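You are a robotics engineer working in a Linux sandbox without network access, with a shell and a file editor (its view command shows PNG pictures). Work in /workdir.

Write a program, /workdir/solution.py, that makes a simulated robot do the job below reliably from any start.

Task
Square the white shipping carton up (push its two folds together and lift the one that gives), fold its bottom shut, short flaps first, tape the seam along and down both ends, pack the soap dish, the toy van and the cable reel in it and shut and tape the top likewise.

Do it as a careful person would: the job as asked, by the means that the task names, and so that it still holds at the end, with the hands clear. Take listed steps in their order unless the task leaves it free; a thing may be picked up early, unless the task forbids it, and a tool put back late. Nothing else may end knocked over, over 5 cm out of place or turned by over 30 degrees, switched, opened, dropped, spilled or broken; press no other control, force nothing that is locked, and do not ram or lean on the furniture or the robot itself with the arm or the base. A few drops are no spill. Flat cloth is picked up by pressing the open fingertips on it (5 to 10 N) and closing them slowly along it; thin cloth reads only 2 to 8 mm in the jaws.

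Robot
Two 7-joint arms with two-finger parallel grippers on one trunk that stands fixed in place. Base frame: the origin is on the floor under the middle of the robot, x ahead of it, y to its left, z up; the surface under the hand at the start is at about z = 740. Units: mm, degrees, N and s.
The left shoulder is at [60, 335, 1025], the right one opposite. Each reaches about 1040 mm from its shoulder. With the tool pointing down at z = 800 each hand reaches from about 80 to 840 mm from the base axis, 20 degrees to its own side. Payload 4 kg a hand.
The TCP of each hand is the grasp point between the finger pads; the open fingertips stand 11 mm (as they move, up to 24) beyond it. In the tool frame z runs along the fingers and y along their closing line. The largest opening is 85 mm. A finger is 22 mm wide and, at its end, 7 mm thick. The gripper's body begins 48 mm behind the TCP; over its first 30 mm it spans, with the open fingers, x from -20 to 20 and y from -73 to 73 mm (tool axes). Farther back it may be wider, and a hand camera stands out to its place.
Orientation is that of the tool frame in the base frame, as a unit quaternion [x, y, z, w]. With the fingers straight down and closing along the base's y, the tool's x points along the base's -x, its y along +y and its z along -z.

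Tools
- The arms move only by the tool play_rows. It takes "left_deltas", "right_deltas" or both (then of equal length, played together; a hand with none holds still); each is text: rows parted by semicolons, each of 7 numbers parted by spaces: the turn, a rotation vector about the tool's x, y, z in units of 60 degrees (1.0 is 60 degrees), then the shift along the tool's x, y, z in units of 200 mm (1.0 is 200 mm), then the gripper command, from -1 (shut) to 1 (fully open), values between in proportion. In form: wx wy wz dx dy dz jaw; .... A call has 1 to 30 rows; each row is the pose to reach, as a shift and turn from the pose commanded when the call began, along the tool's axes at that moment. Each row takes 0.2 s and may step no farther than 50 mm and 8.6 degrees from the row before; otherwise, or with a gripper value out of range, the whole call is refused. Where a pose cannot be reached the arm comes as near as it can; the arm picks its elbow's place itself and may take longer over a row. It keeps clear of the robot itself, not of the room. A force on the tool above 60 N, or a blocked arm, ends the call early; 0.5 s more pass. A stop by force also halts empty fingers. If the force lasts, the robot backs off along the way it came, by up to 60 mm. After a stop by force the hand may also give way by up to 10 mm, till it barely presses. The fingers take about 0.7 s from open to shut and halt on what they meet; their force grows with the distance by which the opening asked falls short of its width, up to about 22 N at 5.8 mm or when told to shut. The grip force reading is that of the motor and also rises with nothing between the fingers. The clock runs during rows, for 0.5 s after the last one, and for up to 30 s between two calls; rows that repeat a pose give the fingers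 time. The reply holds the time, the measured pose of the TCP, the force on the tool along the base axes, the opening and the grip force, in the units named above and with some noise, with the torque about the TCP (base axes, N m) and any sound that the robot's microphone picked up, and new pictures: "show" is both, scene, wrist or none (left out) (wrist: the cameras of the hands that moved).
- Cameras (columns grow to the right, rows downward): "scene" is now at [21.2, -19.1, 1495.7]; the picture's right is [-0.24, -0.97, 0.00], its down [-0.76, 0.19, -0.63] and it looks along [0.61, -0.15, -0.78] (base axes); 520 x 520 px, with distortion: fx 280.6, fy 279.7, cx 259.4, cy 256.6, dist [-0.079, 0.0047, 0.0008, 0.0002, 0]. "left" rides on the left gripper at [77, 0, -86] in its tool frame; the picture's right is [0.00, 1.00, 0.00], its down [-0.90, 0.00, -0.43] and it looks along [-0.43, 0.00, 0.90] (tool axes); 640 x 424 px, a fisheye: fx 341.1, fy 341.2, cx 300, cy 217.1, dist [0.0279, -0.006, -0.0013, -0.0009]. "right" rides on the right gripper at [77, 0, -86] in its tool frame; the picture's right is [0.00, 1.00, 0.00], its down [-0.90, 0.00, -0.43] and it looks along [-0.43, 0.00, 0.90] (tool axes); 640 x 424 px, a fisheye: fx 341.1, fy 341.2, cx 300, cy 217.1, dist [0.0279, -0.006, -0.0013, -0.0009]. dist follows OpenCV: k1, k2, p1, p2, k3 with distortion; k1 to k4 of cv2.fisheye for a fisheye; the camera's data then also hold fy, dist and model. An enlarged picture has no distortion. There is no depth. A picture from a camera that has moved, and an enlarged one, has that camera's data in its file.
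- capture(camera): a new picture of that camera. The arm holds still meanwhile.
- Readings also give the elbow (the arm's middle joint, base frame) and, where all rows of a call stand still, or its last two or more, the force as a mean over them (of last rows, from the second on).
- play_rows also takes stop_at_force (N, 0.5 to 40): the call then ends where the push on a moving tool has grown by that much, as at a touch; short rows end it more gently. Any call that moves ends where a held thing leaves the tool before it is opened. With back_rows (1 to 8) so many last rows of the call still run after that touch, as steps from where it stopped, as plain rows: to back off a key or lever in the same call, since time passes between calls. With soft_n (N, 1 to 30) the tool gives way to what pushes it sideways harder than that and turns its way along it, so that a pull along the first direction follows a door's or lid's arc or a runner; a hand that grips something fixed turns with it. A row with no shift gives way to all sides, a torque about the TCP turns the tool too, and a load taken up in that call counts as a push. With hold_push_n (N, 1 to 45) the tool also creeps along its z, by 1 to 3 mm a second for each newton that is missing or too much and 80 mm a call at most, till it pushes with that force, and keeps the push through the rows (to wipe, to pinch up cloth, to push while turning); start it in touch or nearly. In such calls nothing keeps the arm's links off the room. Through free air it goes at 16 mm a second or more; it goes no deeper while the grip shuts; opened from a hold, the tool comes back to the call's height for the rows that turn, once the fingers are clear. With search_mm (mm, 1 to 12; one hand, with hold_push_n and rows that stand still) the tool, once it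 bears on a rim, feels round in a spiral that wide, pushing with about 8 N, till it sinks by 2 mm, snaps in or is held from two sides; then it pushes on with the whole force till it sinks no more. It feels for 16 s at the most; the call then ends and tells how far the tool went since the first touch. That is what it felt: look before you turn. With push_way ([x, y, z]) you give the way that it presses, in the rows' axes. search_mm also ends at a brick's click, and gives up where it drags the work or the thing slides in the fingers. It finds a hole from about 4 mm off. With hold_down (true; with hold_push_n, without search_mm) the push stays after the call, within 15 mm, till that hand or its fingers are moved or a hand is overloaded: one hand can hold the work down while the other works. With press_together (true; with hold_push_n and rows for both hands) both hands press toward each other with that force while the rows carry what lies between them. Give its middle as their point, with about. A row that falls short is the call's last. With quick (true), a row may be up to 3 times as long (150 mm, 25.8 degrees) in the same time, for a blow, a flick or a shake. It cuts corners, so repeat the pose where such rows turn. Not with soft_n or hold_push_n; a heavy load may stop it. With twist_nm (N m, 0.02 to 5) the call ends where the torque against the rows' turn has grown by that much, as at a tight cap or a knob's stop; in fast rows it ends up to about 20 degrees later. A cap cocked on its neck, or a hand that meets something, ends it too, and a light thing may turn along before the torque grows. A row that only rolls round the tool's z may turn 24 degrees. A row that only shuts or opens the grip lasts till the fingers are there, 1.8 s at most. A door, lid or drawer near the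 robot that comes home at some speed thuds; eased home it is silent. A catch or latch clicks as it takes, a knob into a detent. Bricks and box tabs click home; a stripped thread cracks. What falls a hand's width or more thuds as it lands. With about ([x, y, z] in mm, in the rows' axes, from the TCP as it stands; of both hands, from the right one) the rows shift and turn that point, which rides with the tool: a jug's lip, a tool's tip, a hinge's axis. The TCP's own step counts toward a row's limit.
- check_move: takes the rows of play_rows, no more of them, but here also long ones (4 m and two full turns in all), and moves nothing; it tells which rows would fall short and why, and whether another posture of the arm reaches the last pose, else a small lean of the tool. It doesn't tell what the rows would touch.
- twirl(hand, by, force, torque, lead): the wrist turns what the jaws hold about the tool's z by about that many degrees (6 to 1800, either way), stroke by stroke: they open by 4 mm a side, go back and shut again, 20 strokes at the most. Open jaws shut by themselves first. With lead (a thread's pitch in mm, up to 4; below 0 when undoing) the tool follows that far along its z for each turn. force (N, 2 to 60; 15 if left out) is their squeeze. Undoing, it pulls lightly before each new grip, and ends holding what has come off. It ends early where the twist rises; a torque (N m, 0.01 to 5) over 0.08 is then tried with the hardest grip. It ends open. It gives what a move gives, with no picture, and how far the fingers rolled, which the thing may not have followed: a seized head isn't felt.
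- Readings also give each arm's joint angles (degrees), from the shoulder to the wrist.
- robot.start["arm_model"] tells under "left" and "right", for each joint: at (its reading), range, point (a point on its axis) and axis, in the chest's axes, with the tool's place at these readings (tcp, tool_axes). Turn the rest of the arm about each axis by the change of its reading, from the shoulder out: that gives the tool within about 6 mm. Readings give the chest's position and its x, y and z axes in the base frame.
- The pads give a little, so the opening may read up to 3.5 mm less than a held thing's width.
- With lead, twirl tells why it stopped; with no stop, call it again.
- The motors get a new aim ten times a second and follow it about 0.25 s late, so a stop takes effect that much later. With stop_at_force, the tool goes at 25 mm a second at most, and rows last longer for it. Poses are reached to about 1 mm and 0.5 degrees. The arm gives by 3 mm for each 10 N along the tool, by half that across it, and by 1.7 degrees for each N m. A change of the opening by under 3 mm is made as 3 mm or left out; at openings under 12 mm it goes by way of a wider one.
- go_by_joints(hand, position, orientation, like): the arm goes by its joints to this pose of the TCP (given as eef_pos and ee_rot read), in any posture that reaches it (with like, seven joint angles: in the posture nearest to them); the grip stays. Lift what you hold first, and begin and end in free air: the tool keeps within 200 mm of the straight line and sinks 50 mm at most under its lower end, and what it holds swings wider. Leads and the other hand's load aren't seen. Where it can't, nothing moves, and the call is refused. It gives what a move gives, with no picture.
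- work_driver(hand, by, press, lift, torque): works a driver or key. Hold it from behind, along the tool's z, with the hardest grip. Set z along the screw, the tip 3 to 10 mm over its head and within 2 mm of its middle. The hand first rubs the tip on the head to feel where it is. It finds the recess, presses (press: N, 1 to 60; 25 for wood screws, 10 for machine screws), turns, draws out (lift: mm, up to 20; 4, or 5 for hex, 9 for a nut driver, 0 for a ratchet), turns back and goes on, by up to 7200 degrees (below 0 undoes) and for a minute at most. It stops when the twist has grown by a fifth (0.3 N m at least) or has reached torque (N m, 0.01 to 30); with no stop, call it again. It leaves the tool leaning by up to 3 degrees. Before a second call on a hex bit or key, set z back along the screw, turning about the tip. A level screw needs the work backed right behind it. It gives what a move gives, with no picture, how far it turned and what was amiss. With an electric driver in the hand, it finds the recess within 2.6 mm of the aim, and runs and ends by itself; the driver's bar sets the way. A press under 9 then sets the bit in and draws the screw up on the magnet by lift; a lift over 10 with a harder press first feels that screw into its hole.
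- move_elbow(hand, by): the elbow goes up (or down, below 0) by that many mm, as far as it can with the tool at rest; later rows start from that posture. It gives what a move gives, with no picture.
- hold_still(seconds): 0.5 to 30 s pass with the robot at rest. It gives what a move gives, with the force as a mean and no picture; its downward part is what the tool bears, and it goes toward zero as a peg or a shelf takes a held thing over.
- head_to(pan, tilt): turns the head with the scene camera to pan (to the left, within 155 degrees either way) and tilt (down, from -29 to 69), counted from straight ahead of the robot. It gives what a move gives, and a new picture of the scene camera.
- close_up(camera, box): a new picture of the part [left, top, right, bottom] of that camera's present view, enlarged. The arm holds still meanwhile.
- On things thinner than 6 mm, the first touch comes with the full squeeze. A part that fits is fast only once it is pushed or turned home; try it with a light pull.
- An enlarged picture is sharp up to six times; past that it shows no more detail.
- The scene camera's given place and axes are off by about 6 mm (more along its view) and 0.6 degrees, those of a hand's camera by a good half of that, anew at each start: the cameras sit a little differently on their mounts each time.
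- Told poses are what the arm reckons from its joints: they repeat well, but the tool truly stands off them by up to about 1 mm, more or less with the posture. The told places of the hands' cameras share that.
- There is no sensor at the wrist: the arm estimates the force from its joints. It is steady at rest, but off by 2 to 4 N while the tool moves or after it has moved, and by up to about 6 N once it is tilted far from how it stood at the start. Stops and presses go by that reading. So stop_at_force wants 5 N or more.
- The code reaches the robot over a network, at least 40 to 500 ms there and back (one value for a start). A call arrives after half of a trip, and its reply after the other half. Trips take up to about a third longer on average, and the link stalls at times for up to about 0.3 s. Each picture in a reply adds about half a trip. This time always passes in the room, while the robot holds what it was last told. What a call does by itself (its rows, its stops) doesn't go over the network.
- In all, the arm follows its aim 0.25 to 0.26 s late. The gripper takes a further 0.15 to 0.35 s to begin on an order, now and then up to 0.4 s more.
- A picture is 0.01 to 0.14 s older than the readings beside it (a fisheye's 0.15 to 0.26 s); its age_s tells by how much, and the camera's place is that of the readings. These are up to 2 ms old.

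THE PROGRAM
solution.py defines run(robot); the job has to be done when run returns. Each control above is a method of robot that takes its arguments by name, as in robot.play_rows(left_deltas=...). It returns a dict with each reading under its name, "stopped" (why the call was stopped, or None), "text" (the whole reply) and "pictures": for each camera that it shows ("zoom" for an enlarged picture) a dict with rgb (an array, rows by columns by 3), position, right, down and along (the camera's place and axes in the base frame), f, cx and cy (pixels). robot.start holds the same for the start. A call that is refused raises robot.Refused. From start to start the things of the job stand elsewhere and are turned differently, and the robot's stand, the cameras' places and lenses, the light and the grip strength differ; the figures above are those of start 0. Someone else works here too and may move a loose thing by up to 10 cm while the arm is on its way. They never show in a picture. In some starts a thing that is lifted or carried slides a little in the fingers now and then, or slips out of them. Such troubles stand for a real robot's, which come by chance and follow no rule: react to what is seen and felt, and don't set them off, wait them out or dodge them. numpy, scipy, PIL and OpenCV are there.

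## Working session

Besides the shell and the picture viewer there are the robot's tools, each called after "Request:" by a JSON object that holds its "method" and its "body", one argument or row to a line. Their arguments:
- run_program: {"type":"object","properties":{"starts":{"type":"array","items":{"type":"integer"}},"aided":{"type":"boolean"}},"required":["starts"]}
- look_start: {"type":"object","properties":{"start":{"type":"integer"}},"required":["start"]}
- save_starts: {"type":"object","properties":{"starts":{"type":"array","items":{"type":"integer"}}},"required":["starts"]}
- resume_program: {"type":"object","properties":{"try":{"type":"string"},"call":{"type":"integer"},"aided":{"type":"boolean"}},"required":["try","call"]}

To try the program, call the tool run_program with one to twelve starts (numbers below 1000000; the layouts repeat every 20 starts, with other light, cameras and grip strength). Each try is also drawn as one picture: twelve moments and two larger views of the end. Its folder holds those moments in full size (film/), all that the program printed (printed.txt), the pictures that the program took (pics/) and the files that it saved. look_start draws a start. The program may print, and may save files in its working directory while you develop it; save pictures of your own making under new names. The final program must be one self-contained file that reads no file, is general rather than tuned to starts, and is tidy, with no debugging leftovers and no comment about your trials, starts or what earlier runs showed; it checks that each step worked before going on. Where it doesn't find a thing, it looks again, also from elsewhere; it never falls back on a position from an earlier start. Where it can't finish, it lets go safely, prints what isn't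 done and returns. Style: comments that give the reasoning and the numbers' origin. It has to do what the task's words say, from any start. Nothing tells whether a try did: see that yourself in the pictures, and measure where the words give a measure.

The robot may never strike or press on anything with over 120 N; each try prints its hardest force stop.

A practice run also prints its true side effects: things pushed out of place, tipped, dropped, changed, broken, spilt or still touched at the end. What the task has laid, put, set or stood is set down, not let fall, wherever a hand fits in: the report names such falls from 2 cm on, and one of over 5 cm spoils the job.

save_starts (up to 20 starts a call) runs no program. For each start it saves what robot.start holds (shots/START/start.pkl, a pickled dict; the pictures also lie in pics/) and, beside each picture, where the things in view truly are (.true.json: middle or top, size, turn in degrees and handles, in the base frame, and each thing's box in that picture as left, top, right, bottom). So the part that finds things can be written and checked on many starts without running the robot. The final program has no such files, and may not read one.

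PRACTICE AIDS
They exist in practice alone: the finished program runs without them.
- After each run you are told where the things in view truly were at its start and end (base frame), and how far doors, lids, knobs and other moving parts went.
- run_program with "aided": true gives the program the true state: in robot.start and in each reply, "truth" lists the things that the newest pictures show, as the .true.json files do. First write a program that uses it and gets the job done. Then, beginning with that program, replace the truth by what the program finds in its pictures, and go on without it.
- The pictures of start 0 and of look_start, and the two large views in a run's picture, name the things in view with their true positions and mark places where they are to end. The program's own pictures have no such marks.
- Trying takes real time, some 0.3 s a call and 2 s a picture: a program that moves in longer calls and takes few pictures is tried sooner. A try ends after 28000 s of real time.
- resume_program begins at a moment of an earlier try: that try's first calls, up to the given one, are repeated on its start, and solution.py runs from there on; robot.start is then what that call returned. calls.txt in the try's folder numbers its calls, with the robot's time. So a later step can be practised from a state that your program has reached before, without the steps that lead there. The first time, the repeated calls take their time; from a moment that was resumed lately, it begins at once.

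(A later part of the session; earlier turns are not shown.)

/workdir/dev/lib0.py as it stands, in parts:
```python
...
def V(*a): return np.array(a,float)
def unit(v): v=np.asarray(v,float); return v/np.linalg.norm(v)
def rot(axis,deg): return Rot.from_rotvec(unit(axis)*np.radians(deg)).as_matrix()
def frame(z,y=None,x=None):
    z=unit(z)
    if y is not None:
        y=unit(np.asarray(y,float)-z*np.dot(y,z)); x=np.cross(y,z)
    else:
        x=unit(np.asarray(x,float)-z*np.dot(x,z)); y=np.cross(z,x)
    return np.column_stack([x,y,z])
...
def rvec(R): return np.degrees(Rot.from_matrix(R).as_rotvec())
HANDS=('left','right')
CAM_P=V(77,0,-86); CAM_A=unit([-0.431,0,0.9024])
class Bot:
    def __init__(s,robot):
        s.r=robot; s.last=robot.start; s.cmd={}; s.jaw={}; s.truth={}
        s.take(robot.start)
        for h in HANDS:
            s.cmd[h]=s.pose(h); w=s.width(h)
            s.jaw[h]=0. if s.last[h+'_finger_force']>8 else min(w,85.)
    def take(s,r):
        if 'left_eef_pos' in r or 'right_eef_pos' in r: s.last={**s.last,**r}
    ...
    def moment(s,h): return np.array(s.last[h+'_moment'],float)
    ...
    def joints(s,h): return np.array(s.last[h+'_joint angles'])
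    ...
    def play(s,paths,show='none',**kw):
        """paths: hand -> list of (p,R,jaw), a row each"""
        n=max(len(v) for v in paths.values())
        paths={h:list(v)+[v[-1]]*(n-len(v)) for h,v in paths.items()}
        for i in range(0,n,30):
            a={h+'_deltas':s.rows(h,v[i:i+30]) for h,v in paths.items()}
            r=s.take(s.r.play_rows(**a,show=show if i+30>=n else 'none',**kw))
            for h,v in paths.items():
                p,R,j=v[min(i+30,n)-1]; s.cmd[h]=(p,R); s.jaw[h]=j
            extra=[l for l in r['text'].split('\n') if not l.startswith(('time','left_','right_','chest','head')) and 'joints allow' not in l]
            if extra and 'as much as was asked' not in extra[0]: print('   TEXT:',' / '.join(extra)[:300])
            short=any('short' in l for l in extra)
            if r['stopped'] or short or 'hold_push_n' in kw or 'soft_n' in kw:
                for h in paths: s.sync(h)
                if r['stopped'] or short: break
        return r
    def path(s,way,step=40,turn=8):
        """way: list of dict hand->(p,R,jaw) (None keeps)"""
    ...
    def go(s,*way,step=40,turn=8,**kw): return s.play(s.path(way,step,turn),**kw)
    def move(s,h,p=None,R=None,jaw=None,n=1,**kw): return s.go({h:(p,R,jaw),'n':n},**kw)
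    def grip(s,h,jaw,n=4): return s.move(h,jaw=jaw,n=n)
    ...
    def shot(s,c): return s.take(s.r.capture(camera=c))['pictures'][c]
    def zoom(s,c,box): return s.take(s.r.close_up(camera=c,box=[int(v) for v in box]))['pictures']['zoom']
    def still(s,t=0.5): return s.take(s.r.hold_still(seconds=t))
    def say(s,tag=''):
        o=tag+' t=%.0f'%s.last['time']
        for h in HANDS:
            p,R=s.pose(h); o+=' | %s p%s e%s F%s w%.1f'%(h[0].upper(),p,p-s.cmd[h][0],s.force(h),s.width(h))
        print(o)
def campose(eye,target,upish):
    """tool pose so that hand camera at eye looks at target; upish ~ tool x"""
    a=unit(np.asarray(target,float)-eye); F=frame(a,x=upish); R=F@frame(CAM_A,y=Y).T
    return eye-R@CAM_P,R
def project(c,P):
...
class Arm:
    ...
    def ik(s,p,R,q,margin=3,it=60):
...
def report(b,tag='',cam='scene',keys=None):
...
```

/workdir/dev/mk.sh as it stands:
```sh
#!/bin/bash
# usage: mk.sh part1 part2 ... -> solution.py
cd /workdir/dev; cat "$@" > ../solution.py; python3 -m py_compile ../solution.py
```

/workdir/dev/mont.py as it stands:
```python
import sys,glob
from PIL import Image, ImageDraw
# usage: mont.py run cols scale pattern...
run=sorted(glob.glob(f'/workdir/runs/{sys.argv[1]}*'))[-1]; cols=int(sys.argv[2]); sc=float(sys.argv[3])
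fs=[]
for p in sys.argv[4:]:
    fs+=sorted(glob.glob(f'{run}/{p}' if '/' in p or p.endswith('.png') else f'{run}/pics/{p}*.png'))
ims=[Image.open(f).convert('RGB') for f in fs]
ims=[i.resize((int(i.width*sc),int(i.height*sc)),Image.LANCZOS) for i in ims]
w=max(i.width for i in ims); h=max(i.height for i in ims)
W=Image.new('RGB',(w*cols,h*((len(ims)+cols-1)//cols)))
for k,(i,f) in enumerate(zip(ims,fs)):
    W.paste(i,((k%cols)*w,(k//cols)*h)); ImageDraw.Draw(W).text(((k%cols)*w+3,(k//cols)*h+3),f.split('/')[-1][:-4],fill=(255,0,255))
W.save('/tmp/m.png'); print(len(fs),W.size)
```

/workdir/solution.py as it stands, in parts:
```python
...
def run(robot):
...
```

View /tmp/m.png

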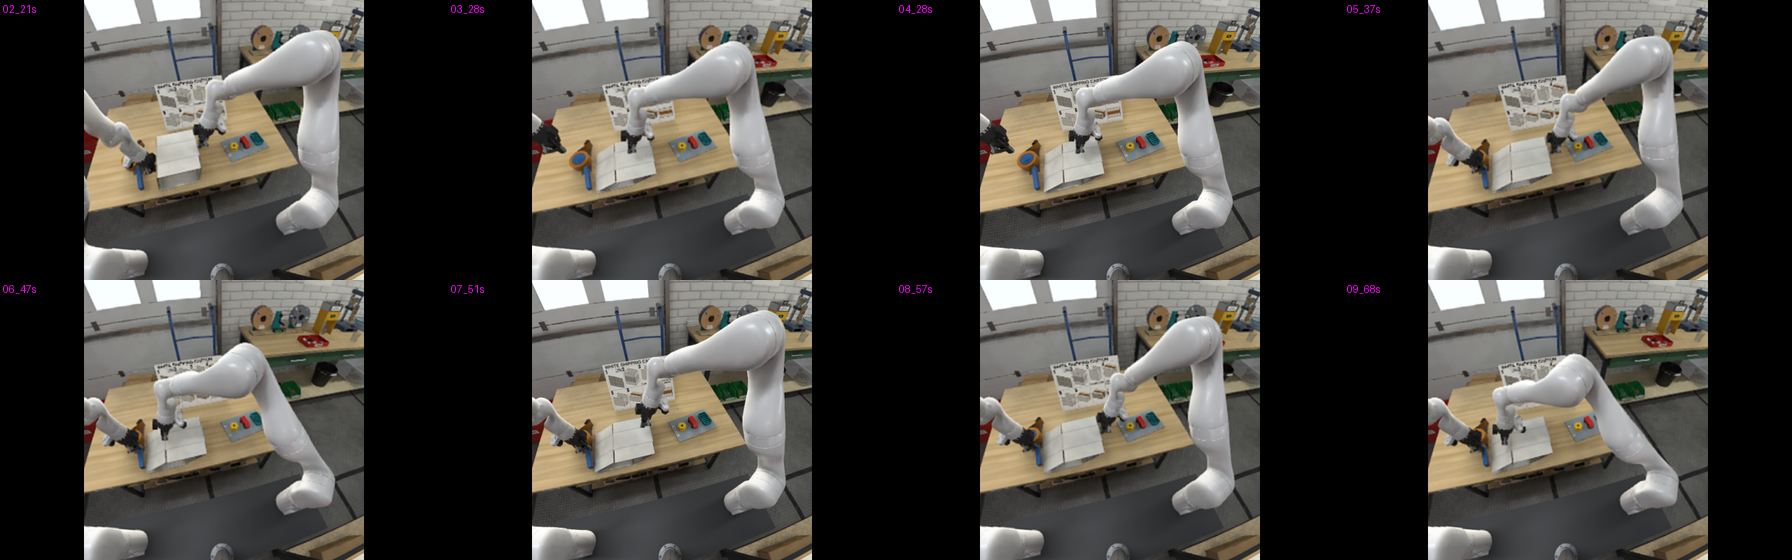

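```bash
cd /workdir/dev
python3 - <<'E'
s=open('lib0.py').read()
s=s.replace("                if r['stopped'] or short: break\n","                if short or (r['stopped'] and 'as much as was asked' not in r['text']): raise Abort(str(r['stopped']))\n                if r['stopped']: break\n")
s=s.replace("class Bot:","class Abort(Exception): pass\ndef run(robot):\n    b=Bot(robot)\n    try: main(b)\n    except Abort as e: print('ABORT',e); b.say(); print(b.joints('left'),b.joints('right')); report(b,'abort')\nclass Bot:")
s=s.replace("and 'joints allow' not in l]","and 'joints allow' not in l and 'stops so far' not in l]")
open('lib0.py','w').write(s)
E
cat > e2.py <<'E'
def main(b):
    Rc=rot(Z,1); a,u=Rc[:,0],Rc[:,1]
    o=V(474,131,740)
    def P(aa,uu,z): return o+a*aa+u*uu+Z*z
    def L(c,tilt): R=frame(rot(a,-tilt)@-Z,x=u); return (c-R@V(-11,0,24),R,0)
    def Rr(c,tilt): R=frame(rot(a,tilt)@-Z,x=-u); return (c-R@V(-11,0,24),R,0)
    def fold(th): c,sn=np.cos(np.radians(th)),np.sin(np.radians(th)); return P(0,-100-140*c,3.3+140*sn)
    def at(th,s,tl=20):
        f=fold(th); l=P(0,100,3.6); e=unit(l-f)
        return {'right':Rr(f+e*s,tl)}
    def wall(th,r=125):
        c,sn=np.cos(np.radians(th)),np.sin(np.radians(th)); return {'right':Rr(P(0,-100-r*c-3*sn,3.3+r*sn-3*c),35)}
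    b.go(at(110,-12),*[wall(th) for th in range(95,39,-5)],step=8); report(b,'rel 117',keys=['wall'])
    b.go(*[wall(th) for th in range(40,131,5)],step=10); b.say(); report(b,'130',keys=['wall'])
    b.go(*[wall(th) for th in range(130,44,-5)],step=10); report(b,'rel',keys=['wall'])
    b.go(*[wall(th) for th in range(45,91,5)],step=10); report(b,'90',keys=['wall'])
    b.go({'left':L(P(0,100,20),62)})
    b.go(*[wall(th) for th in range(90,151,5)],step=10); b.say(); report(b,'150',keys=['wall'])
    b.go(*[wall(th) for th in range(150,49,-5)],step=10); report(b,'rel',keys=['wall'])
E
./mk.sh lib0.py e2.py
```

```text
(no output)
```

Request:
{"method": "resume_program", "body": {
  "try": "012_start0",
  "call": 12,
  "aided": true
}}

```text
start 0: the program ran to its end; ended at 66 s after 12 calls; force stops 1, the hardest at 60 N; side effects: order box is still touched; order box right is still touched; order gun is still touched; picture: runs/015_start0/film.png
truly, at the start (base frame, mm): soap dish middle [538.0, -370.0, 760.0], turned -170.0 degrees; white shipping carton inside top [429.0, 131.0, 813.0], turned -89.0 degrees; toy van middle [523.0, -286.0, 767.0], turned -170.0 degrees; cable reel middle [510.0, -212.0, 764.0], turned -170.0 degrees; white shipping carton left wall middle [473.0, 162.0, 748.0], turned to 2.0 degrees (shut 90.0, open 0.0); white shipping carton left bottom flap middle [390.0, 160.0, 748.0], turned to 0.0 degrees (shut 90.0, open 0.0); white shipping carton front bottom flap middle [387.0, 130.0, 742.0], turned to 0.0 degrees (shut 90.0, open 0.0); white shipping carton left top flap middle [555.0, 164.0, 748.0], turned to 0.0 degrees (shut 90.0, open 0.0); white shipping carton front top flap middle [560.0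, 134.0, 742.0], turned to 0.0 degrees (shut 90.0, open 0.0); white shipping carton back wall middle [476.0, -8.0, 751.0], turned to 178.0 degrees (shut 90.0, open 0.0); white shipping carton back bottom flap middle [390.0, -10.0, 751.0], turned to 0.0 degrees (shut 90.0, open 0.0); white shipping carton back top flap middle [563.0, -6.0, 751.0], turned to 0.0 degrees (shut 90.0, open 0.0); blue tape gun middle [515.0, 356.0, 769.0], turned 11.0 degrees; picking board middle [523.0, -286.0, 744.0], turned -170.0 degrees
truly, at the end (base frame, mm): white shipping carton middle [474.0, 136.0, 756.0], turned -89.0 degrees; soap dish middle [538.0, -370.0, 760.0], turned -170.0 degrees; toy van middle [523.0, -286.0, 767.0], turned -170.0 degrees; cable reel middle [510.0, -212.0, 764.0], turned -170.0 degrees; white shipping carton right wall middle [476.0, 32.0, 814.0], turned to 96.3 degrees (shut 90.0, open 0.0); white shipping carton left wall middle [473.0, 234.0, 843.0], turned to 96.3 degrees (shut 90.0, open 0.0); white shipping carton right bottom flap middle [394.0, 31.0, 813.0], turned to 0.0 degrees (shut 90.0, open 0.0); white shipping carton left top flap middle [555.0, 235.0, 843.0], turned to 0.0 degrees (shut 90.0, open 0.0); white shipping carton right top flap middle [559.0, 34.0, 813.0], turned to 0.0 degrees (shut 90.0, open 0.0); white shipping carton left bottom flap middle [390.0, 233.0, 843.0], turned to 0.0 degrees (shut 90.0, open 0.0); blue tape gun middle [516.0, 356.0, 769.0], turned 8.0 degrees; white shipping carton back wall middle [474.0, 131.0, 900.0], turned to 83.7 degrees (shut 90.0, open 0.0); white shipping carton front top flap middle [561.0, 137.0, 756.0], turned to 0.0 degrees (shut 90.0, open 0.0); white shipping carton back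 bottom flap middle [388.0, 129.0, 900.0], turned to 0.0 degrees (shut 90.0, open 0.0); white shipping carton front bottom flap middle [388.0, 134.0, 756.0], turned to 0.3 degrees (shut 90.0, open 0.0); white shipping carton back top flap middle [561.0, 132.0, 900.0], turned to 0.0 degrees (shut 90.0, open 0.0)
truly, parts that move: white shipping carton left wall turns from 90 (shut) to 0 (open) degrees: 2 at the start, 2 to 135 on the way, 96.3 at the end; white shipping carton left bottom flap turns from 90 (shut) to 0 (open) degrees: 0 at the start, 0 to 0 on the way, 0 at the end; white shipping carton front bottom flap turns from 90 (shut) to 0 (open) degrees: 0 at the start, 0 to 0.3 on the way, 0.3 at the end; white shipping carton left top flap turns from 90 (shut) to 0 (open) degrees: 0 at the start, 0 to 0 on the way, 0 at the end; white shipping carton front top flap turns from 90 (shut) to 0 (open) degrees: 0 at the start, 0 to 0 on the way, 0 at the end; white shipping carton back wall turns from 90 (shut) to 0 (open) degrees: 178 at the start, 45 to 178 on the way, 83.7 at the end; white shipping carton back bottom flap turns from 90 (shut) to 0 (open) degrees: 0 at the start, 0 to 0 on the way, 0 at the end; white shipping carton back top flap turns from 90 (shut) to 0 (open) degrees: 0 at the start, 0 to 0 on the way, 0 at the end
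rel 117: lewa=56.4 riwa=56.4 bawa=123.6  white  [473.0, 129.0, 748.0] yaw -89.0 tilt 4
 t=50 | L p[473.7 263.2 764.4] e[ 2.1  9.7 -0.7] F[ 0.3 12.1 -2.1] w0.0 | R p[478.   77.6 859.7] e[ 3.2 -8.7  5.4] F[ -0.8 -17.5  14.2] w0.0
130: riwa=135.0 lewa=135.0 bawa=45.0  white  [476.0, 133.0, 760.0] yaw -88.0 tilt 10 inside [432.0, 118.0, 830.0] yaw -88.0 tilt None
rel: lewa=79.7 riwa=79.7 bawa=100.3  white  [473.0, 134.0, 752.0] yaw -89.0 tilt 6
90: lewa=94.8 riwa=94.8 bawa=85.2  white  [473.0, 133.0, 752.0] yaw -88.0 tilt 5
   TEXT: stopped in row 3 (left hand): the force on the tool passed its limit at 60 N (the readings are from after the stop); the commanded pose is now the measured one
ABORT stopped in row 3 (left hand): the force on the tool passed its limit at 60 N (the readings are from after the stop); the commanded pose is now the measured one
 t=65 | L p[473.4 258.4 770. ] e[0. 0. 0.] F[-1.7 -1.6  1.5] w0.0 | R p[475.4   5.3 880.3] e[-0.8  0.1 -1.4] F[ 0.4 -2.3 -0.3] w0.0
[-29.9  59.7  -6.6 105.6 -55.8  59.8 -17.2] [  5.8  37.1 -22.2 103.3 -35.7  33.5 -82.7]
abort: riwa=96.3 lewa=96.3 ribofl=0.0 letofl=0.0 ritofl=0.0 lebofl=0.0 bawa=83.7 frtofl=0.0 babofl=0.0 frbofl=0.3 batofl=0.0  white  [474.0, 136.0, 756.0] yaw -89.0 tilt 8
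```

```bash
cd /workdir/dev
cat > e3.py <<'E'
ROLLER=V(141.5,-50.5,0)
def main(b):
    g=b.truth['blue tape gun']; c=V(*g['centre']); Rg=rot(Z,g['yaw'])
    GP=V(-40,-17,0); GR=frame(-Z,y=Y)     # tool in gun frame
    def tool(pg,Rg): return pg+Rg@GP,Rg@GR
    p,R=tool(c,Rg)
    b.move('left',p+Z*120,R,50); b.still(1); b.say('empty')
    b.move('left',p+Z*3,step=20); b.grip('left',0,5); b.say('grip'); print(b.last['left_finger_force'])
    GP[2]=3
    b.move('left',p+Z*150,step=15); b.still(1); b.say('lifted'); print(b.moment('left')*100)
    b.shot('scene'); print(b.truth['blue tape gun'])
    def gun(roller,psi,s=X):
        gx=s*np.cos(np.radians(psi))+Z*np.sin(np.radians(psi)); gz=np.cross(Z,s); Rg=np.column_stack([gx,np.cross(gz,gx),gz])
        return tool(roller-Rg@ROLLER,Rg)
    b.move('left',*gun(V(450,300,850),-90)); b.still(1); b.say('upright'); print(b.joints('left'),b.moment('left')*100)
    p,R=campose(V(470,60,900),V(480,300,770),-Y+Z*-1*0+X*0)
    p,R=campose(V(470,80,900),V(480,300,750),V(0,0,-1)); print(p,R)
    b.move('right',V(450,-50,1000),frame(-Z,x=-Y)) if False else None
    b.shot('scene'); print(b.truth['blue tape gun'])
E
./mk.sh lib0.py e3.py
```

```text
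(no output)
```

Request:
{"method": "run_program", "body": {
  "starts": [0],
  "aided": true
}}

```text
start 0: the program ran to its end; ended at 19 s after 10 calls; force stops 0; side effects: order gun is still touched; picture: runs/016_start0/film.png
truly, at the start (base frame, mm): soap dish middle [538.0, -370.0, 760.0], turned -170.0 degrees; white shipping carton inside top [429.0, 131.0, 813.0], turned -89.0 degrees; toy van middle [523.0, -286.0, 767.0], turned -170.0 degrees; cable reel middle [510.0, -212.0, 764.0], turned -170.0 degrees; white shipping carton left wall middle [473.0, 162.0, 748.0], turned to 2.0 degrees (shut 90.0, open 0.0); white shipping carton left bottom flap middle [390.0, 160.0, 748.0], turned to 0.0 degrees (shut 90.0, open 0.0); white shipping carton front bottom flap middle [387.0, 130.0, 742.0], turned to 0.0 degrees (shut 90.0, open 0.0); white shipping carton left top flap middle [555.0, 164.0, 748.0], turned to 0.0 degrees (shut 90.0, open 0.0); white shipping carton front top flap middle [560.0, 134.0, 742.0], turned to 0.0 degrees (shut 90.0, open 0.0); white shipping carton back wall middle [476.0, -8.0, 751.0], turned to 178.0 degrees (shut 90.0, open 0.0); white shipping carton back bottom flap middle [390.0, -10.0, 751.0], turned to 0.0 degrees (shut 90.0, open 0.0); white shipping carton back top flap middle [563.0, -6.0, 751.0], turned to 0.0 degrees (shut 90.0, open 0.0); blue tape gun middle [515.0, 356.0, 769.0], turned 11.0 degrees; picking board middle [523.0, -286.0, 744.0], turned -170.0 degrees
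truly, at the end (base frame, mm): soap dish middle [538.0, -370.0, 760.0], turned -170.0 degrees; white shipping carton inside top [429.0, 131.0, 813.0], turned -89.0 degrees; toy van middle [523.0, -286.0, 767.0], turned -170.0 degrees; cable reel middle [510.0, -212.0, 764.0], turned -170.0 degrees; blue tape gun middle [400.0, 275.0, 988.0], turned -90.0 degrees; white shipping carton left bottom flap middle [390.0, 160.0, 748.0], turned to 0.0 degrees (shut 90.0, open 0.0); white shipping carton left wall middle [473.0, 162.0, 748.0], turned to 2.0 degrees (shut 90.0, open 0.0); white shipping carton front bottom flap middle [387.0, 130.0, 742.0], turned to 0.0 degrees (shut 90.0, open 0.0); white shipping carton left top flap middle [555.0, 164.0, 748.0], turned to 0.0 degrees (shut 90.0, open 0.0); white shipping carton front top flap middle [560.0, 134.0, 742.0], turned to 0.0 degrees (shut 90.0, open 0.0); picking board middle [523.0, -286.0, 744.0], turned -170.0 degrees; white shipping carton back bottom flap middle [390.0, -10.0, 751.0], turned to 0.0 degrees (shut 90.0, open 0.0); white shipping carton back wall middle [476.0, -8.0, 751.0], turned to 178.0 degrees (shut 90.0, open 0.0); white shipping carton back top flap middle [563.0, -6.0, 751.0], turned to 0.0 degrees (shut 90.0, open 0.0)
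truly, parts that move: white shipping carton left wall turns from 90 (shut) to 0 (open) degrees: 2 at the start, 2 to 2 on the way, 2 at the end; white shipping carton left bottom flap turns from 90 (shut) to 0 (open) degrees: 0 at the start, 0 to 0 on the way, 0 at the end; white shipping carton front bottom flap turns from 90 (shut) to 0 (open) degrees: 0 at the start, 0 to 0 on the way, 0 at the end; white shipping carton left top flap turns from 90 (shut) to 0 (open) degrees: 0 at the start, 0 to 0 on the way, 0 at the end; white shipping carton front top flap turns from 90 (shut) to 0 (open) degrees: 0 at the start, 0 to 0 on the way, 0 at the end; white shipping carton back wall turns from 90 (shut) to 0 (open) degrees: 178 at the start, 178 to 178 on the way, 178 at the end; white shipping carton back bottom flap turns from 90 (shut) to 0 (open) degrees: 0 at the start, 0 to 0 on the way, 0 at the end; white shipping carton back top flap turns from 90 (shut) to 0 (open) degrees: 0 at the start, 0 to 0 on the way, 0 at the end
empty t=4 | L p[479.  331.8 889.5] e[0.  0.1 0.5] F[-0.1 -0.9 -0.5] w50.4 | R p[ 398.2 -229.5 1135.1] e[0. 0. 0.] F[ 0.2 -0.4  0.5] w85.0
grip t=8 | L p[478.6 332.3 772.4] e[-0.4  0.6  0.4] F[ 0.2 -2.1  0. ] w22.0 | R p[ 398.2 -229.5 1135.1] e[0. 0. 0.] F[-0.5  0.6  1.5] w85.0
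21.7
lifted t=12 | L p[478.7 331.7 919.2] e[-0.3  0.   0.2] F[-0.7 -0.3 -5. ] w22.0 | R p[ 398.3 -229.5 1135. ] e[ 0.1  0.  -0.1] F[-0.6  0.4  1.4] w85.0
[-6.  4. -4.]
{'name': 'blue tape gun', 'centre': [519.0, 357.0, 891.0], 'size': [307.0, 125.0, 58.0], 'yaw': 11.0, 'tilt': 38, 'foot_top_z': [773.0, 1008.0], 'handles': [[450.0, 326.0, 948.0]]}
upright t=18 | L p[ 417.1  303.5 1031.9] e[0.6 0.5 0.4] F[-0.1 -2.3 -1.9] w22.0 | R p[ 398.2 -229.5 1135. ] e[ 0.   0.  -0.1] F[-1.3  0.2 -0.5] w85.0
[-53.1  50.1 -22.3 104.4 -48.8  94.9 148.2] [44. -3.  3.]
[475.  189.7 864.4] [[-0.  -1.   0. ]
 [-0.9  0.   0.5]
 [-0.5  0.  -0.9]]
{'name': 'blue tape gun', 'centre': [400.0, 275.0, 988.0], 'size': [307.0, 125.0, 58.0], 'yaw': -90.0, 'tilt': 128, 'foot_top_z': [849.0, 1127.0], 'handles': [[417.0, 333.0, 1061.0]]}
```

```bash
cd /workdir/dev
cat >> lib0.py <<'E'
def swing_twist(R0,R1):
    D=R0.T@R1; q=Rot.from_matrix(D).as_quat(); g=np.degrees(2*np.arctan2(q[2],q[3])); g=(g+180)%360-180
    return rvec(D@rot(Z,-g)),g
def route(b,h,p1,R1,q=None,start=None):
    """way points to a pose, rolling whichever way joint 7 allows"""
    arm=b.arms[h]; p0,R0=start or b.cmd[h]; sw,g=swing_twist(R0,R1); best=None
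    for gg in sorted((g,g-360,g+360),key=abs)[:2]:
        n=int(max(2,(abs(gg)+np.linalg.norm(sw))/25,np.linalg.norm(p1-p0)/100))+1; qq=b.joints(h) if q is None else q; way=[]; worst=0
        for k in range(1,n+1):
            t=k/n; p=p0+(p1-p0)*t; R=R0@Rot.from_rotvec(np.radians(sw)*t).as_matrix()@rot(Z,gg*t)
            qq,e=arm.ik(p,R,qq); worst=max(worst,e); way.append((p,R))
        cost=worst+max(0,abs(qq[6])-165)
        if best is None or cost<best[0]-1: best=(cost,way)
        if cost<1: break
    return best[1]
def travel(b,targets,**kw):
    if not hasattr(b,'arms'): b.arms={h:Arm(b.r.start,h) for h in HANDS}
    paths={}
    for h,t in targets.items():
        j=t[2] if len(t)>2 else None
        paths[h]=b.path([{h:(p,R,j)} for p,R in route(b,h,t[0],t[1])],45,8.3)[h]
    return b.play(paths,**kw)
def peek(b,cam,P,half):
    c=b.shot(cam); uv=project(c,P); return b.zoom(cam,[uv[0]-half,uv[1]-half,uv[0]+half,uv[1]+half])
E
cat > e3.py <<'E'
ROLLER=V(141.5,-50.5,0)
def main(b):
    GP=V(-52,-17,-5); GR=rot(Y,-38)@frame(-Z,y=Y); print(GR[:,2])
    def tool(pg,Rg): return pg+Rg@GP,Rg@GR
    def gun(roller,psi,s=X):
        gx=s*np.cos(np.radians(psi))+Z*np.sin(np.radians(psi)); gz=np.cross(Z,s); Rg=np.column_stack([gx,np.cross(gz,gx),gz])
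        return tool(roller-Rg@ROLLER,Rg)
    b.move('left',*gun(V(430,330,800),-90))
    R=frame(rot(X,30)@-Z,x=-Y); eye=V(470,90,900)
    travel(b,{'right':(eye-R@CAM_P,R,85)})
    b.still(1); b.say('hover'); print(b.moment('left')*100)
    b.move('left',*gun(V(430,330,765),-90))
    b.move('left',*gun(V(430,330,740),-90),stop_at_force=6,step=4); b.say('touch')
    p,R=b.cmd['left']; b.move('left',p-Z*3,n=3); b.say('press'); print(b.moment('left')*100)
    peek(b,'right',V(460,330,770),70)
    for d in (20,50,100):
        b.move('left',p-Z*3+X*d,step=6); b.say('roll'); print(b.moment('left')*100)
    peek(b,'right',V(490,330,770),100)
    b.move('left',p+Z*40+X*100,step=6); b.say('lift'); print(b.moment('left')*100)
    peek(b,'right',V(490,330,770),100)
    print(b.truth.keys()); print(b.truth['blue tape gun'])
E
./mk.sh lib0.py e3.py
```

```text
(no output)
```

Request:
{"method": "resume_program", "body": {
  "try": "016_start0",
  "call": 10,
  "aided": true
}}

```text
start 0: the program ran to its end; ended at 44 s after 17 calls; force stops 0; side effects: order gun is still touched; picture: runs/017_start0/film.png
truly, at the start (base frame, mm): soap dish middle [538.0, -370.0, 760.0], turned -170.0 degrees; white shipping carton inside top [429.0, 131.0, 813.0], turned -89.0 degrees; toy van middle [523.0, -286.0, 767.0], turned -170.0 degrees; cable reel middle [510.0, -212.0, 764.0], turned -170.0 degrees; white shipping carton left wall middle [473.0, 162.0, 748.0], turned to 2.0 degrees (shut 90.0, open 0.0); white shipping carton left bottom flap middle [390.0, 160.0, 748.0], turned to 0.0 degrees (shut 90.0, open 0.0); white shipping carton front bottom flap middle [387.0, 130.0, 742.0], turned to 0.0 degrees (shut 90.0, open 0.0); white shipping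 carton left top flap middle [555.0, 164.0, 748.0], turned to 0.0 degrees (shut 90.0, open 0.0); white shipping carton front top flap middle [560.0, 134.0, 742.0], turned to 0.0 degrees (shut 90.0, open 0.0); white shipping carton back wall middle [476.0, -8.0, 751.0], turned to 178.0 degrees (shut 90.0, open 0.0); white shipping carton back bottom flap middle [390.0, -10.0, 751.0], turned to 0.0 degrees (shut 90.0, open 0.0); white shipping carton back top flap middle [563.0, -6.0, 751.0], turned to 0.0 degrees (shut 90.0, open 0.0); blue tape gun middle [515.0, 356.0, 769.0], turned 11.0 degrees; picking board middle [523.0, -286.0, 744.0], turned -170.0 degrees
truly, at the end (base frame, mm): soap dish middle [538.0, -370.0, 760.0], turned -170.0 degrees; white shipping carton inside top [429.0, 131.0, 813.0], turned -89.0 degrees; toy van middle [523.0, -286.0, 767.0], turned -170.0 degrees; cable reel middle [510.0, -212.0, 764.0], turned -170.0 degrees; blue tape gun middle [480.0, 329.0, 933.0], turned 84.0 degrees; white shipping carton left wall middle [473.0, 162.0, 748.0], turned to 2.0 degrees (shut 90.0, open 0.0); white shipping carton left bottom flap middle [390.0, 160.0, 748.0], turned to 0.0 degrees (shut 90.0, open 0.0); white shipping carton left top flap middle [555.0, 164.0, 748.0], turned to 0.0 degrees (shut 90.0, open 0.0); white shipping carton front bottom flap middle [387.0, 130.0, 742.0], turned to 0.0 degrees (shut 90.0, open 0.0); white shipping carton front top flap middle [560.0, 134.0, 742.0], turned to 0.0 degrees (shut 90.0, open 0.0); white shipping carton back wall middle [476.0, -8.0, 751.0], turned to 178.0 degrees (shut 90.0, open 0.0); white shipping carton back bottom flap middle [390.0, -10.0, 751.0], turned to 0.0 degrees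 (shut 90.0, open 0.0); white shipping carton back top flap middle [563.0, -6.0, 751.0], turned to 0.0 degrees (shut 90.0, open 0.0); carton leaflet middle [852.0, -26.0, 873.0], turned -88.0 degrees
truly, parts that move: white shipping carton left wall turns from 90 (shut) to 0 (open) degrees: 2 at the start, 2 to 2 on the way, 2 at the end; white shipping carton left bottom flap turns from 90 (shut) to 0 (open) degrees: 0 at the start, 0 to 0 on the way, 0 at the end; white shipping carton front bottom flap turns from 90 (shut) to 0 (open) degrees: 0 at the start, 0 to 0 on the way, 0 at the end; white shipping carton left top flap turns from 90 (shut) to 0 (open) degrees: 0 at the start, 0 to 0 on the way, 0 at the end; white shipping carton front top flap turns from 90 (shut) to 0 (open) degrees: 0 at the start, 0 to 0 on the way, 0 at the end; white shipping carton back wall turns from 90 (shut) to 0 (open) degrees: 178 at the start, 178 to 178 on the way, 178 at the end; white shipping carton back bottom flap turns from 90 (shut) to 0 (open) degrees: 0 at the start, 0 to 0 on the way, 0 at the end; white shipping carton back top flap turns from 90 (shut) to 0 (open) degrees: 0 at the start, 0 to 0 on the way, 0 at the end
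[ 0.6  0.  -0.8]
hover t=31 | L p[396.5 325.  993.5] e[0. 0. 0.] F[-1.8 -1.4 -2.5] w22.0 | R p[470.3 199.3 864.5] e[ 0.3 -0.4  0.5] F[0.7 1.  0.6] w85.0
[ 29. -31.  19.]
touch t=34 | L p[396.5 325.3 945.8] e[0. 0. 0.] F[-1.5 -1.2 -2.6] w22.0 | R p[470.5 199.4 864.3] e[ 0.5 -0.3  0.3] F[ 0.2  1.2 -0.1] w85.0
press t=35 | L p[396.5 325.1 945.6] e[ 0.  -0.2  2.8] F[-2.3 -0.7  5.9] w22.0 | R p[470.4 199.3 864.3] e[ 0.4 -0.4  0.3] F[0.  1.1 0. ] w85.0
[ 18. -33.  24.]
roll t=37 | L p[416.5 325.  945.4] e[ 0.  -0.3  2.6] F[-1.7 -0.8  6.7] w22.0 | R p[470.4 199.4 864.3] e[ 0.4 -0.3  0.3] F[ 0.1  1.4 -0.1] w85.0
[ 12. -40.  15.]
roll t=39 | L p[445.6 324.7 945.7] e[-0.9 -0.6  2.9] F[-1.7 -1.8  6.7] w22.0 | R p[470.3 199.4 864.4] e[ 0.3 -0.3  0.4] F[-0.1  1.3 -0.1] w85.0
[ 14. -29.  24.]
roll t=41 | L p[495.9 324.  945.4] e[-0.6 -1.3  2.6] F[-1.2 -0.1  5.3] w22.0 | R p[470.4 199.3 864.3] e[ 0.4 -0.4  0.3] F[ 0.2  1.2 -0.1] w85.0
[  5. -27.   3.]
lift t=44 | L p[496.6 324.7 986. ] e[ 0.1 -0.6  0.2] F[-0.8 -1.  -2.7] w22.0 | R p[470.5 199.4 864.2] e[ 0.5 -0.3  0.2] F[0.  1.3 0. ] w85.0
[ 20. -20. -10.]
dict_keys(['soap dish', 'inside', 'toy van', 'cable reel', 'blue tape gun', 'left bottom flap', 'left wall', 'front bottom flap', 'left top flap', 'front top flap', 'picking board', 'back bottom flap', 'back wall', 'back top flap', 'carton leaflet'])
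{'name': 'blue tape gun', 'centre': [480.0, 329.0, 933.0], 'size': [307.0, 125.0, 58.0], 'yaw': 80.0, 'tilt': 90, 'foot_top_z': [780.0, 1087.0], 'handles': [[497.0, 329.0, 1027.0]]}
```

```bash
cd /workdir; python3 dev/mont.py 017 3 0.8 '*zoom'
```

```text
3 (1536, 512)
```

View /tmp/m.png

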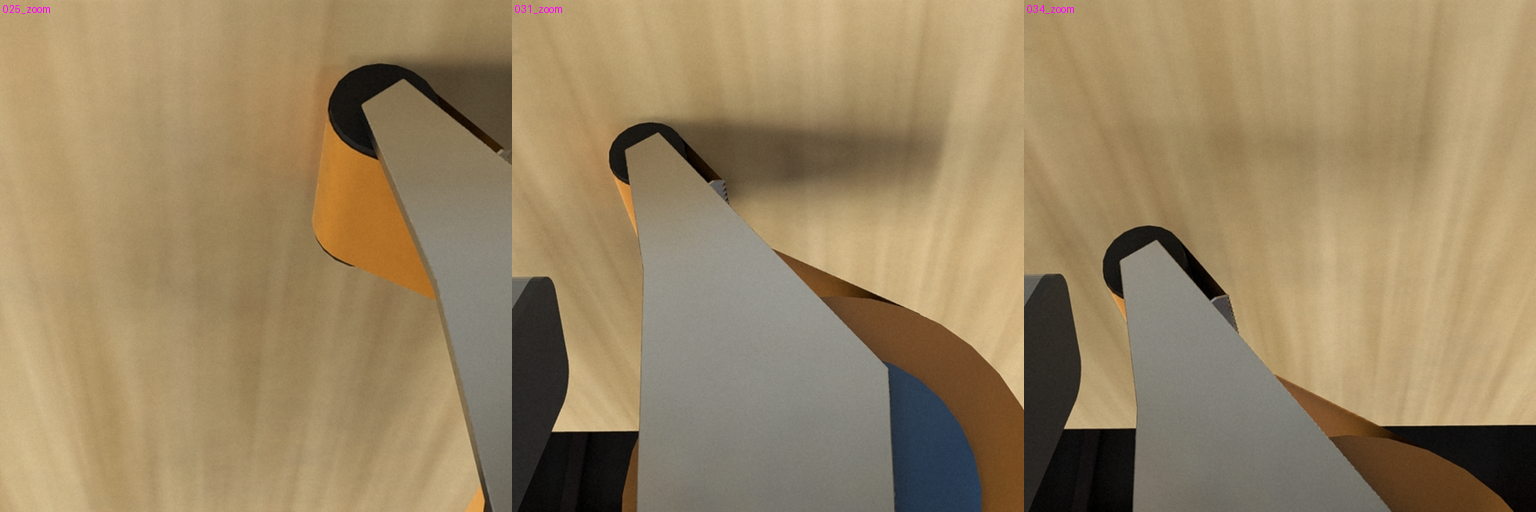

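```bash
cd /workdir/dev
cat > e3.py <<'E'
ROLLER=V(141.5,-50.5,0)
def main(b):
    GP=V(-52,-17,-5); GR=rot(Y,-38)@frame(-Z,y=Y)
    def tool(pg,Rg): return pg+Rg@GP,Rg@GR
    def gun(roller,psi,s=X):
        gx=s*np.cos(np.radians(psi))+Z*np.sin(np.radians(psi)); gz=np.cross(Z,s); Rg=np.column_stack([gx,np.cross(gz,gx),gz])
        return tool(roller-Rg@ROLLER,Rg)
    R=frame(rot(X,30)@-Z,x=-Y)
    b.go({'right':(V(476,-70,860),R,85)},{'right':(V(476,-70,790),R,85),'left':gun(V(400,60,800),-90)})
    b.move('right',V(476,-70,750),stop_at_force=8,step=4); p,R=b.cmd['right']; b.move('right',p-Z*2)
    b.move('left',*gun(V(400,60,775),-90))
    b.move('left',*gun(V(400,60,750),-90),stop_at_force=6,step=4); b.say('touch')
    p,R=b.cmd['left']; b.move('left',p-Z*3,n=3); b.say('press'); print(b.moment('left')*100)
    for d in (20,50,100):
        b.move('left',p-Z*3+X*d,step=6); b.say('roll'); print(b.moment('left')*100)
    peek(b,'right',V(460,60,760),130)
    b.move('left',p+Z*40+X*100,step=6); b.say('lift'); print(b.moment('left')*100)
    peek(b,'right',V(460,60,760),130)
    peek(b,'scene',V(460,60,760),45)
    print(b.truth.keys()); print(b.truth['blue tape gun'])
E
./mk.sh lib0.py e3.py
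```

```text
(no output)
```

Request:
{"method": "resume_program", "body": {
  "try": "017_start0",
  "call": 25,
  "aided": true
}}

```text
start 0: the program crashed; ended at 61 s after 11 calls; force stops 0; side effects: order box back is still touched; order gun is still touched; picture: runs/018_start0/film.png
truly, at the start (base frame, mm): soap dish middle [538.0, -370.0, 760.0], turned -170.0 degrees; white shipping carton inside top [429.0, 131.0, 813.0], turned -89.0 degrees; toy van middle [523.0, -286.0, 767.0], turned -170.0 degrees; cable reel middle [510.0, -212.0, 764.0], turned -170.0 degrees; white shipping carton left wall middle [473.0, 162.0, 748.0], turned to 2.0 degrees (shut 90.0, open 0.0); white shipping carton left bottom flap middle [390.0, 160.0, 748.0], turned to 0.0 degrees (shut 90.0, open 0.0); white shipping carton front bottom flap middle [387.0, 130.0, 742.0], turned to 0.0 degrees (shut 90.0, open 0.0); white shipping carton left top flap middle [555.0, 164.0, 748.0], turned to 0.0 degrees (shut 90.0, open 0.0); white shipping carton front top flap middle [560.0, 134.0, 742.0], turned to 0.0 degrees (shut 90.0, open 0.0); white shipping carton back wall middle [476.0, -8.0, 751.0], turned to 178.0 degrees (shut 90.0, open 0.0); white shipping carton back bottom flap middle [390.0, -10.0, 751.0], turned to 0.0 degrees (shut 90.0, open 0.0); white shipping carton back top flap middle [563.0, -6.0, 751.0], turned to 0.0 degrees (shut 90.0, open 0.0); blue tape gun middle [515.0, 356.0, 769.0], turned 11.0 degrees; picking board middle [523.0, -286.0, 744.0], turned -170.0 degrees
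truly, at the end (base frame, mm): soap dish middle [538.0, -370.0, 760.0], turned -170.0 degrees; white shipping carton inside top [429.0, 129.0, 816.0], turned -89.0 degrees; toy van middle [523.0, -286.0, 767.0], turned -170.0 degrees; cable reel middle [510.0, -212.0, 764.0], turned -170.0 degrees; white shipping carton right wall middle [477.0, -38.0, 742.0], turned to 2.0 degrees (shut 90.0, open 0.0); white shipping carton back wall middle [477.0, -8.0, 750.0], turned to 178.0 degrees (shut 90.0, open 0.0); blue tape gun middle [449.0, 61.0, 906.0], turned 73.0 degrees; white shipping carton right bottom flap middle [395.0, -40.0, 742.0], turned to -0.0 degrees (shut 90.0, open 0.0); white shipping carton right top flap middle [560.0, -36.0, 742.0], turned to 0.0 degrees (shut 90.0, open 0.0); white shipping carton back bottom flap middle [390.0, -10.0, 749.0], turned to 0.5 degrees (shut 90.0, open 0.0); white shipping carton back top flap middle [563.0, -6.0, 750.0], turned to 0.0 degrees (shut 90.0, open 0.0); white shipping carton front bottom flap middle [387.0, 130.0, 744.0], turned to 0.0 degrees (shut 90.0, open 0.0); white shipping carton front top flap middle [560.0, 134.0, 744.0], turned to 0.0 degrees (shut 90.0, open 0.0); picking board middle [523.0, -286.0, 744.0], turned -170.0 degrees; white shipping carton left wall middle [473.0, 162.0, 751.0], turned to 2.0 degrees (shut 90.0, open 0.0); white shipping carton left bottom flap middle [391.0, 160.0, 751.0], turned to 0.0 degrees (shut 90.0, open 0.0)
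truly, parts that move: white shipping carton left wall turns from 90 (shut) to 0 (open) degrees: 2 at the start, 2 to 2 on the way, 2 at the end; white shipping carton left bottom flap turns from 90 (shut) to 0 (open) degrees: 0 at the start, 0 to 0 on the way, 0 at the end; white shipping carton front bottom flap turns from 90 (shut) to 0 (open) degrees: 0 at the start, 0 to 0 on the way, 0 at the end; white shipping carton left top flap turns from 90 (shut) to 0 (open) degrees: 0 at the start, 0 to 0 on the way, 0 at the end; white shipping carton front top flap turns from 90 (shut) to 0 (open) degrees: 0 at the start, 0 to 0 on the way, 0 at the end; white shipping carton back wall turns from 90 (shut) to 0 (open) degrees: 178 at the start, 178 to 178 on the way, 178 at the end; white shipping carton back bottom flap turns from 90 (shut) to 0 (open) degrees: 0 at the start, 0 to 0.5 on the way, 0.5 at the end; white shipping carton back top flap turns from 90 (shut) to 0 (open) degrees: 0 at the start, 0 to 0 on the way, 0 at the end
touch t=54 | L p[366.3  54.7 959. ] e[0. 0. 0.] F[ 0.8 -2.4 -2.4] w22.0 | R p[476.3 -70.4 762.9] e[0.1 0.  2. ] F[-1.2  0.   1.2] w85.0
press t=55 | L p[365.7  55.1 958.2] e[-0.6  0.4  2.2] F[-0.4 -1.7  4.6] w22.0 | R p[476.6 -70.1 764.5] e[0.4 0.3 3.6] F[-0.8 -0.2  3.5] w85.0
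[ 39. -19.   7.]
roll t=56 | L p[385.6  55.2 958.3] e[-0.7  0.5  2.3] F[ 0.  -1.   3.6] w22.0 | R p[476.6 -70.1 764.4] e[0.4 0.3 3.5] F[-0.7 -0.2  2.9] w85.0
[ 25. -11. -19.]
roll t=58 | L p[415.7  55.9 957.8] e[-0.6  1.2  1.8] F[-0.8 -1.7  5.3] w22.0 | R p[476.6 -70.1 764.3] e[0.4 0.3 3.4] F[-0.7  0.   2.9] w85.0
[ 25. -26.   5.]
roll t=60 | L p[466.   55.8 958.1] e[-0.3  1.1  2.1] F[-2.1 -3.3  5.6] w22.0 | R p[476.7 -70.1 764.1] e[0.5 0.3 3.2] F[-0.3  0.1  2.7] w85.0
[ 49. -36.  18.]
Traceback (most recent call last):
  File "solution.py", line 22, in run
    try: main(b)
         ~~~~^^^
  File "solution.py", line 198, in main
    peek(b,'right',V(460,60,760),130)
    ~~~~^^^^^^^^^^^^^^^^^^^^^^^^^^^^^
  File "solution.py", line 182, in peek
    c=b.shot(cam); uv=project(c,P); return b.zoom(cam,[uv[0]-half,uv[1]-half,uv[0]+half,uv[1]+half])
                                           ~~~~~~^^^^^^^^^^^^^^^^^^^^^^^^^^^^^^^^^^^^^^^^^^^^^^^^^^^
  File "solution.py", line 88, in zoom
    def zoom(s,c,box): return s.take(s.r.close_up(camera=c,box=[int(v) for v in box]))['pictures']['zoom']
                                     ~~~~~~~~~~~~^^^^^^^^^^^^^^^^^^^^^^^^^^^^^^^^^^^^
Refused: 495 is not a number from 0 to 424
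```

```bash
cd /workdir; cat runs/017_start0/calls.txt | tail -3; python3 dev/mont.py 018 3 0.8 '*zoom'
```

```text
25 43.8 s play_rows
26 44.0 s capture
27 44.2 s close_upTraceback (most recent call last):
  File "/workdir/dev/mont.py", line 10, in <module>
    w=max(i.width for i in ims); h=max(i.height for i in ims)
ValueError: max() iterable argument is empty
```

View /tmp/m.png

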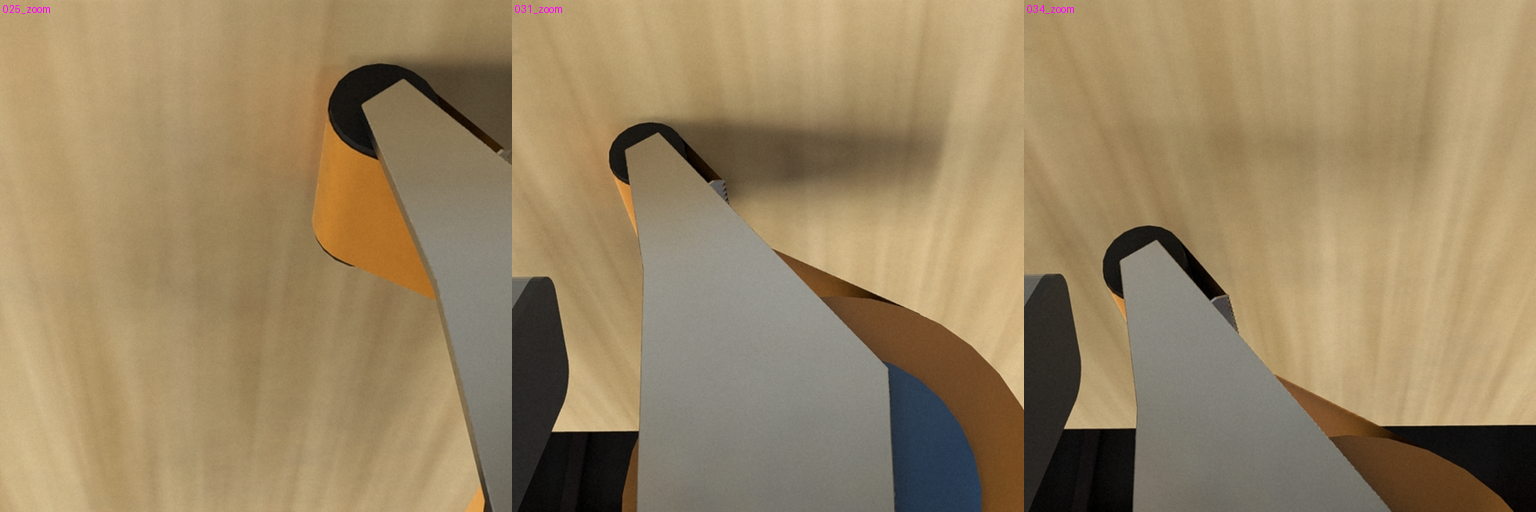

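```bash
cd /workdir/dev; python3 - <<'E'
s=open('lib0.py').read()
s=s.replace("uv=project(c,P); return b.zoom","uv=project(c,P); H,W=c['rgb'].shape[:2]; uv=np.clip(uv,half,[W-half,H-half]); return b.zoom")
open('lib0.py','w').write(s)
E
tail -2 ../runs/018_start0/calls.txt; cat > e3.py <<'E'
def main(b):
    peek(b,'scene',V(460,60,760),45)
    p,R=b.cmd['left']
    b.move('left',p+Z*40,step=6); b.say('lift'); print(b.moment('left')*100)
    peek(b,'right',V(460,60,760),130)
    peek(b,'scene',V(460,60,760),45)
    print(b.truth.keys())
E
./mk.sh lib0.py e3.py
```

```text
34 60.5 s play_rows
35 60.7 s capture
```

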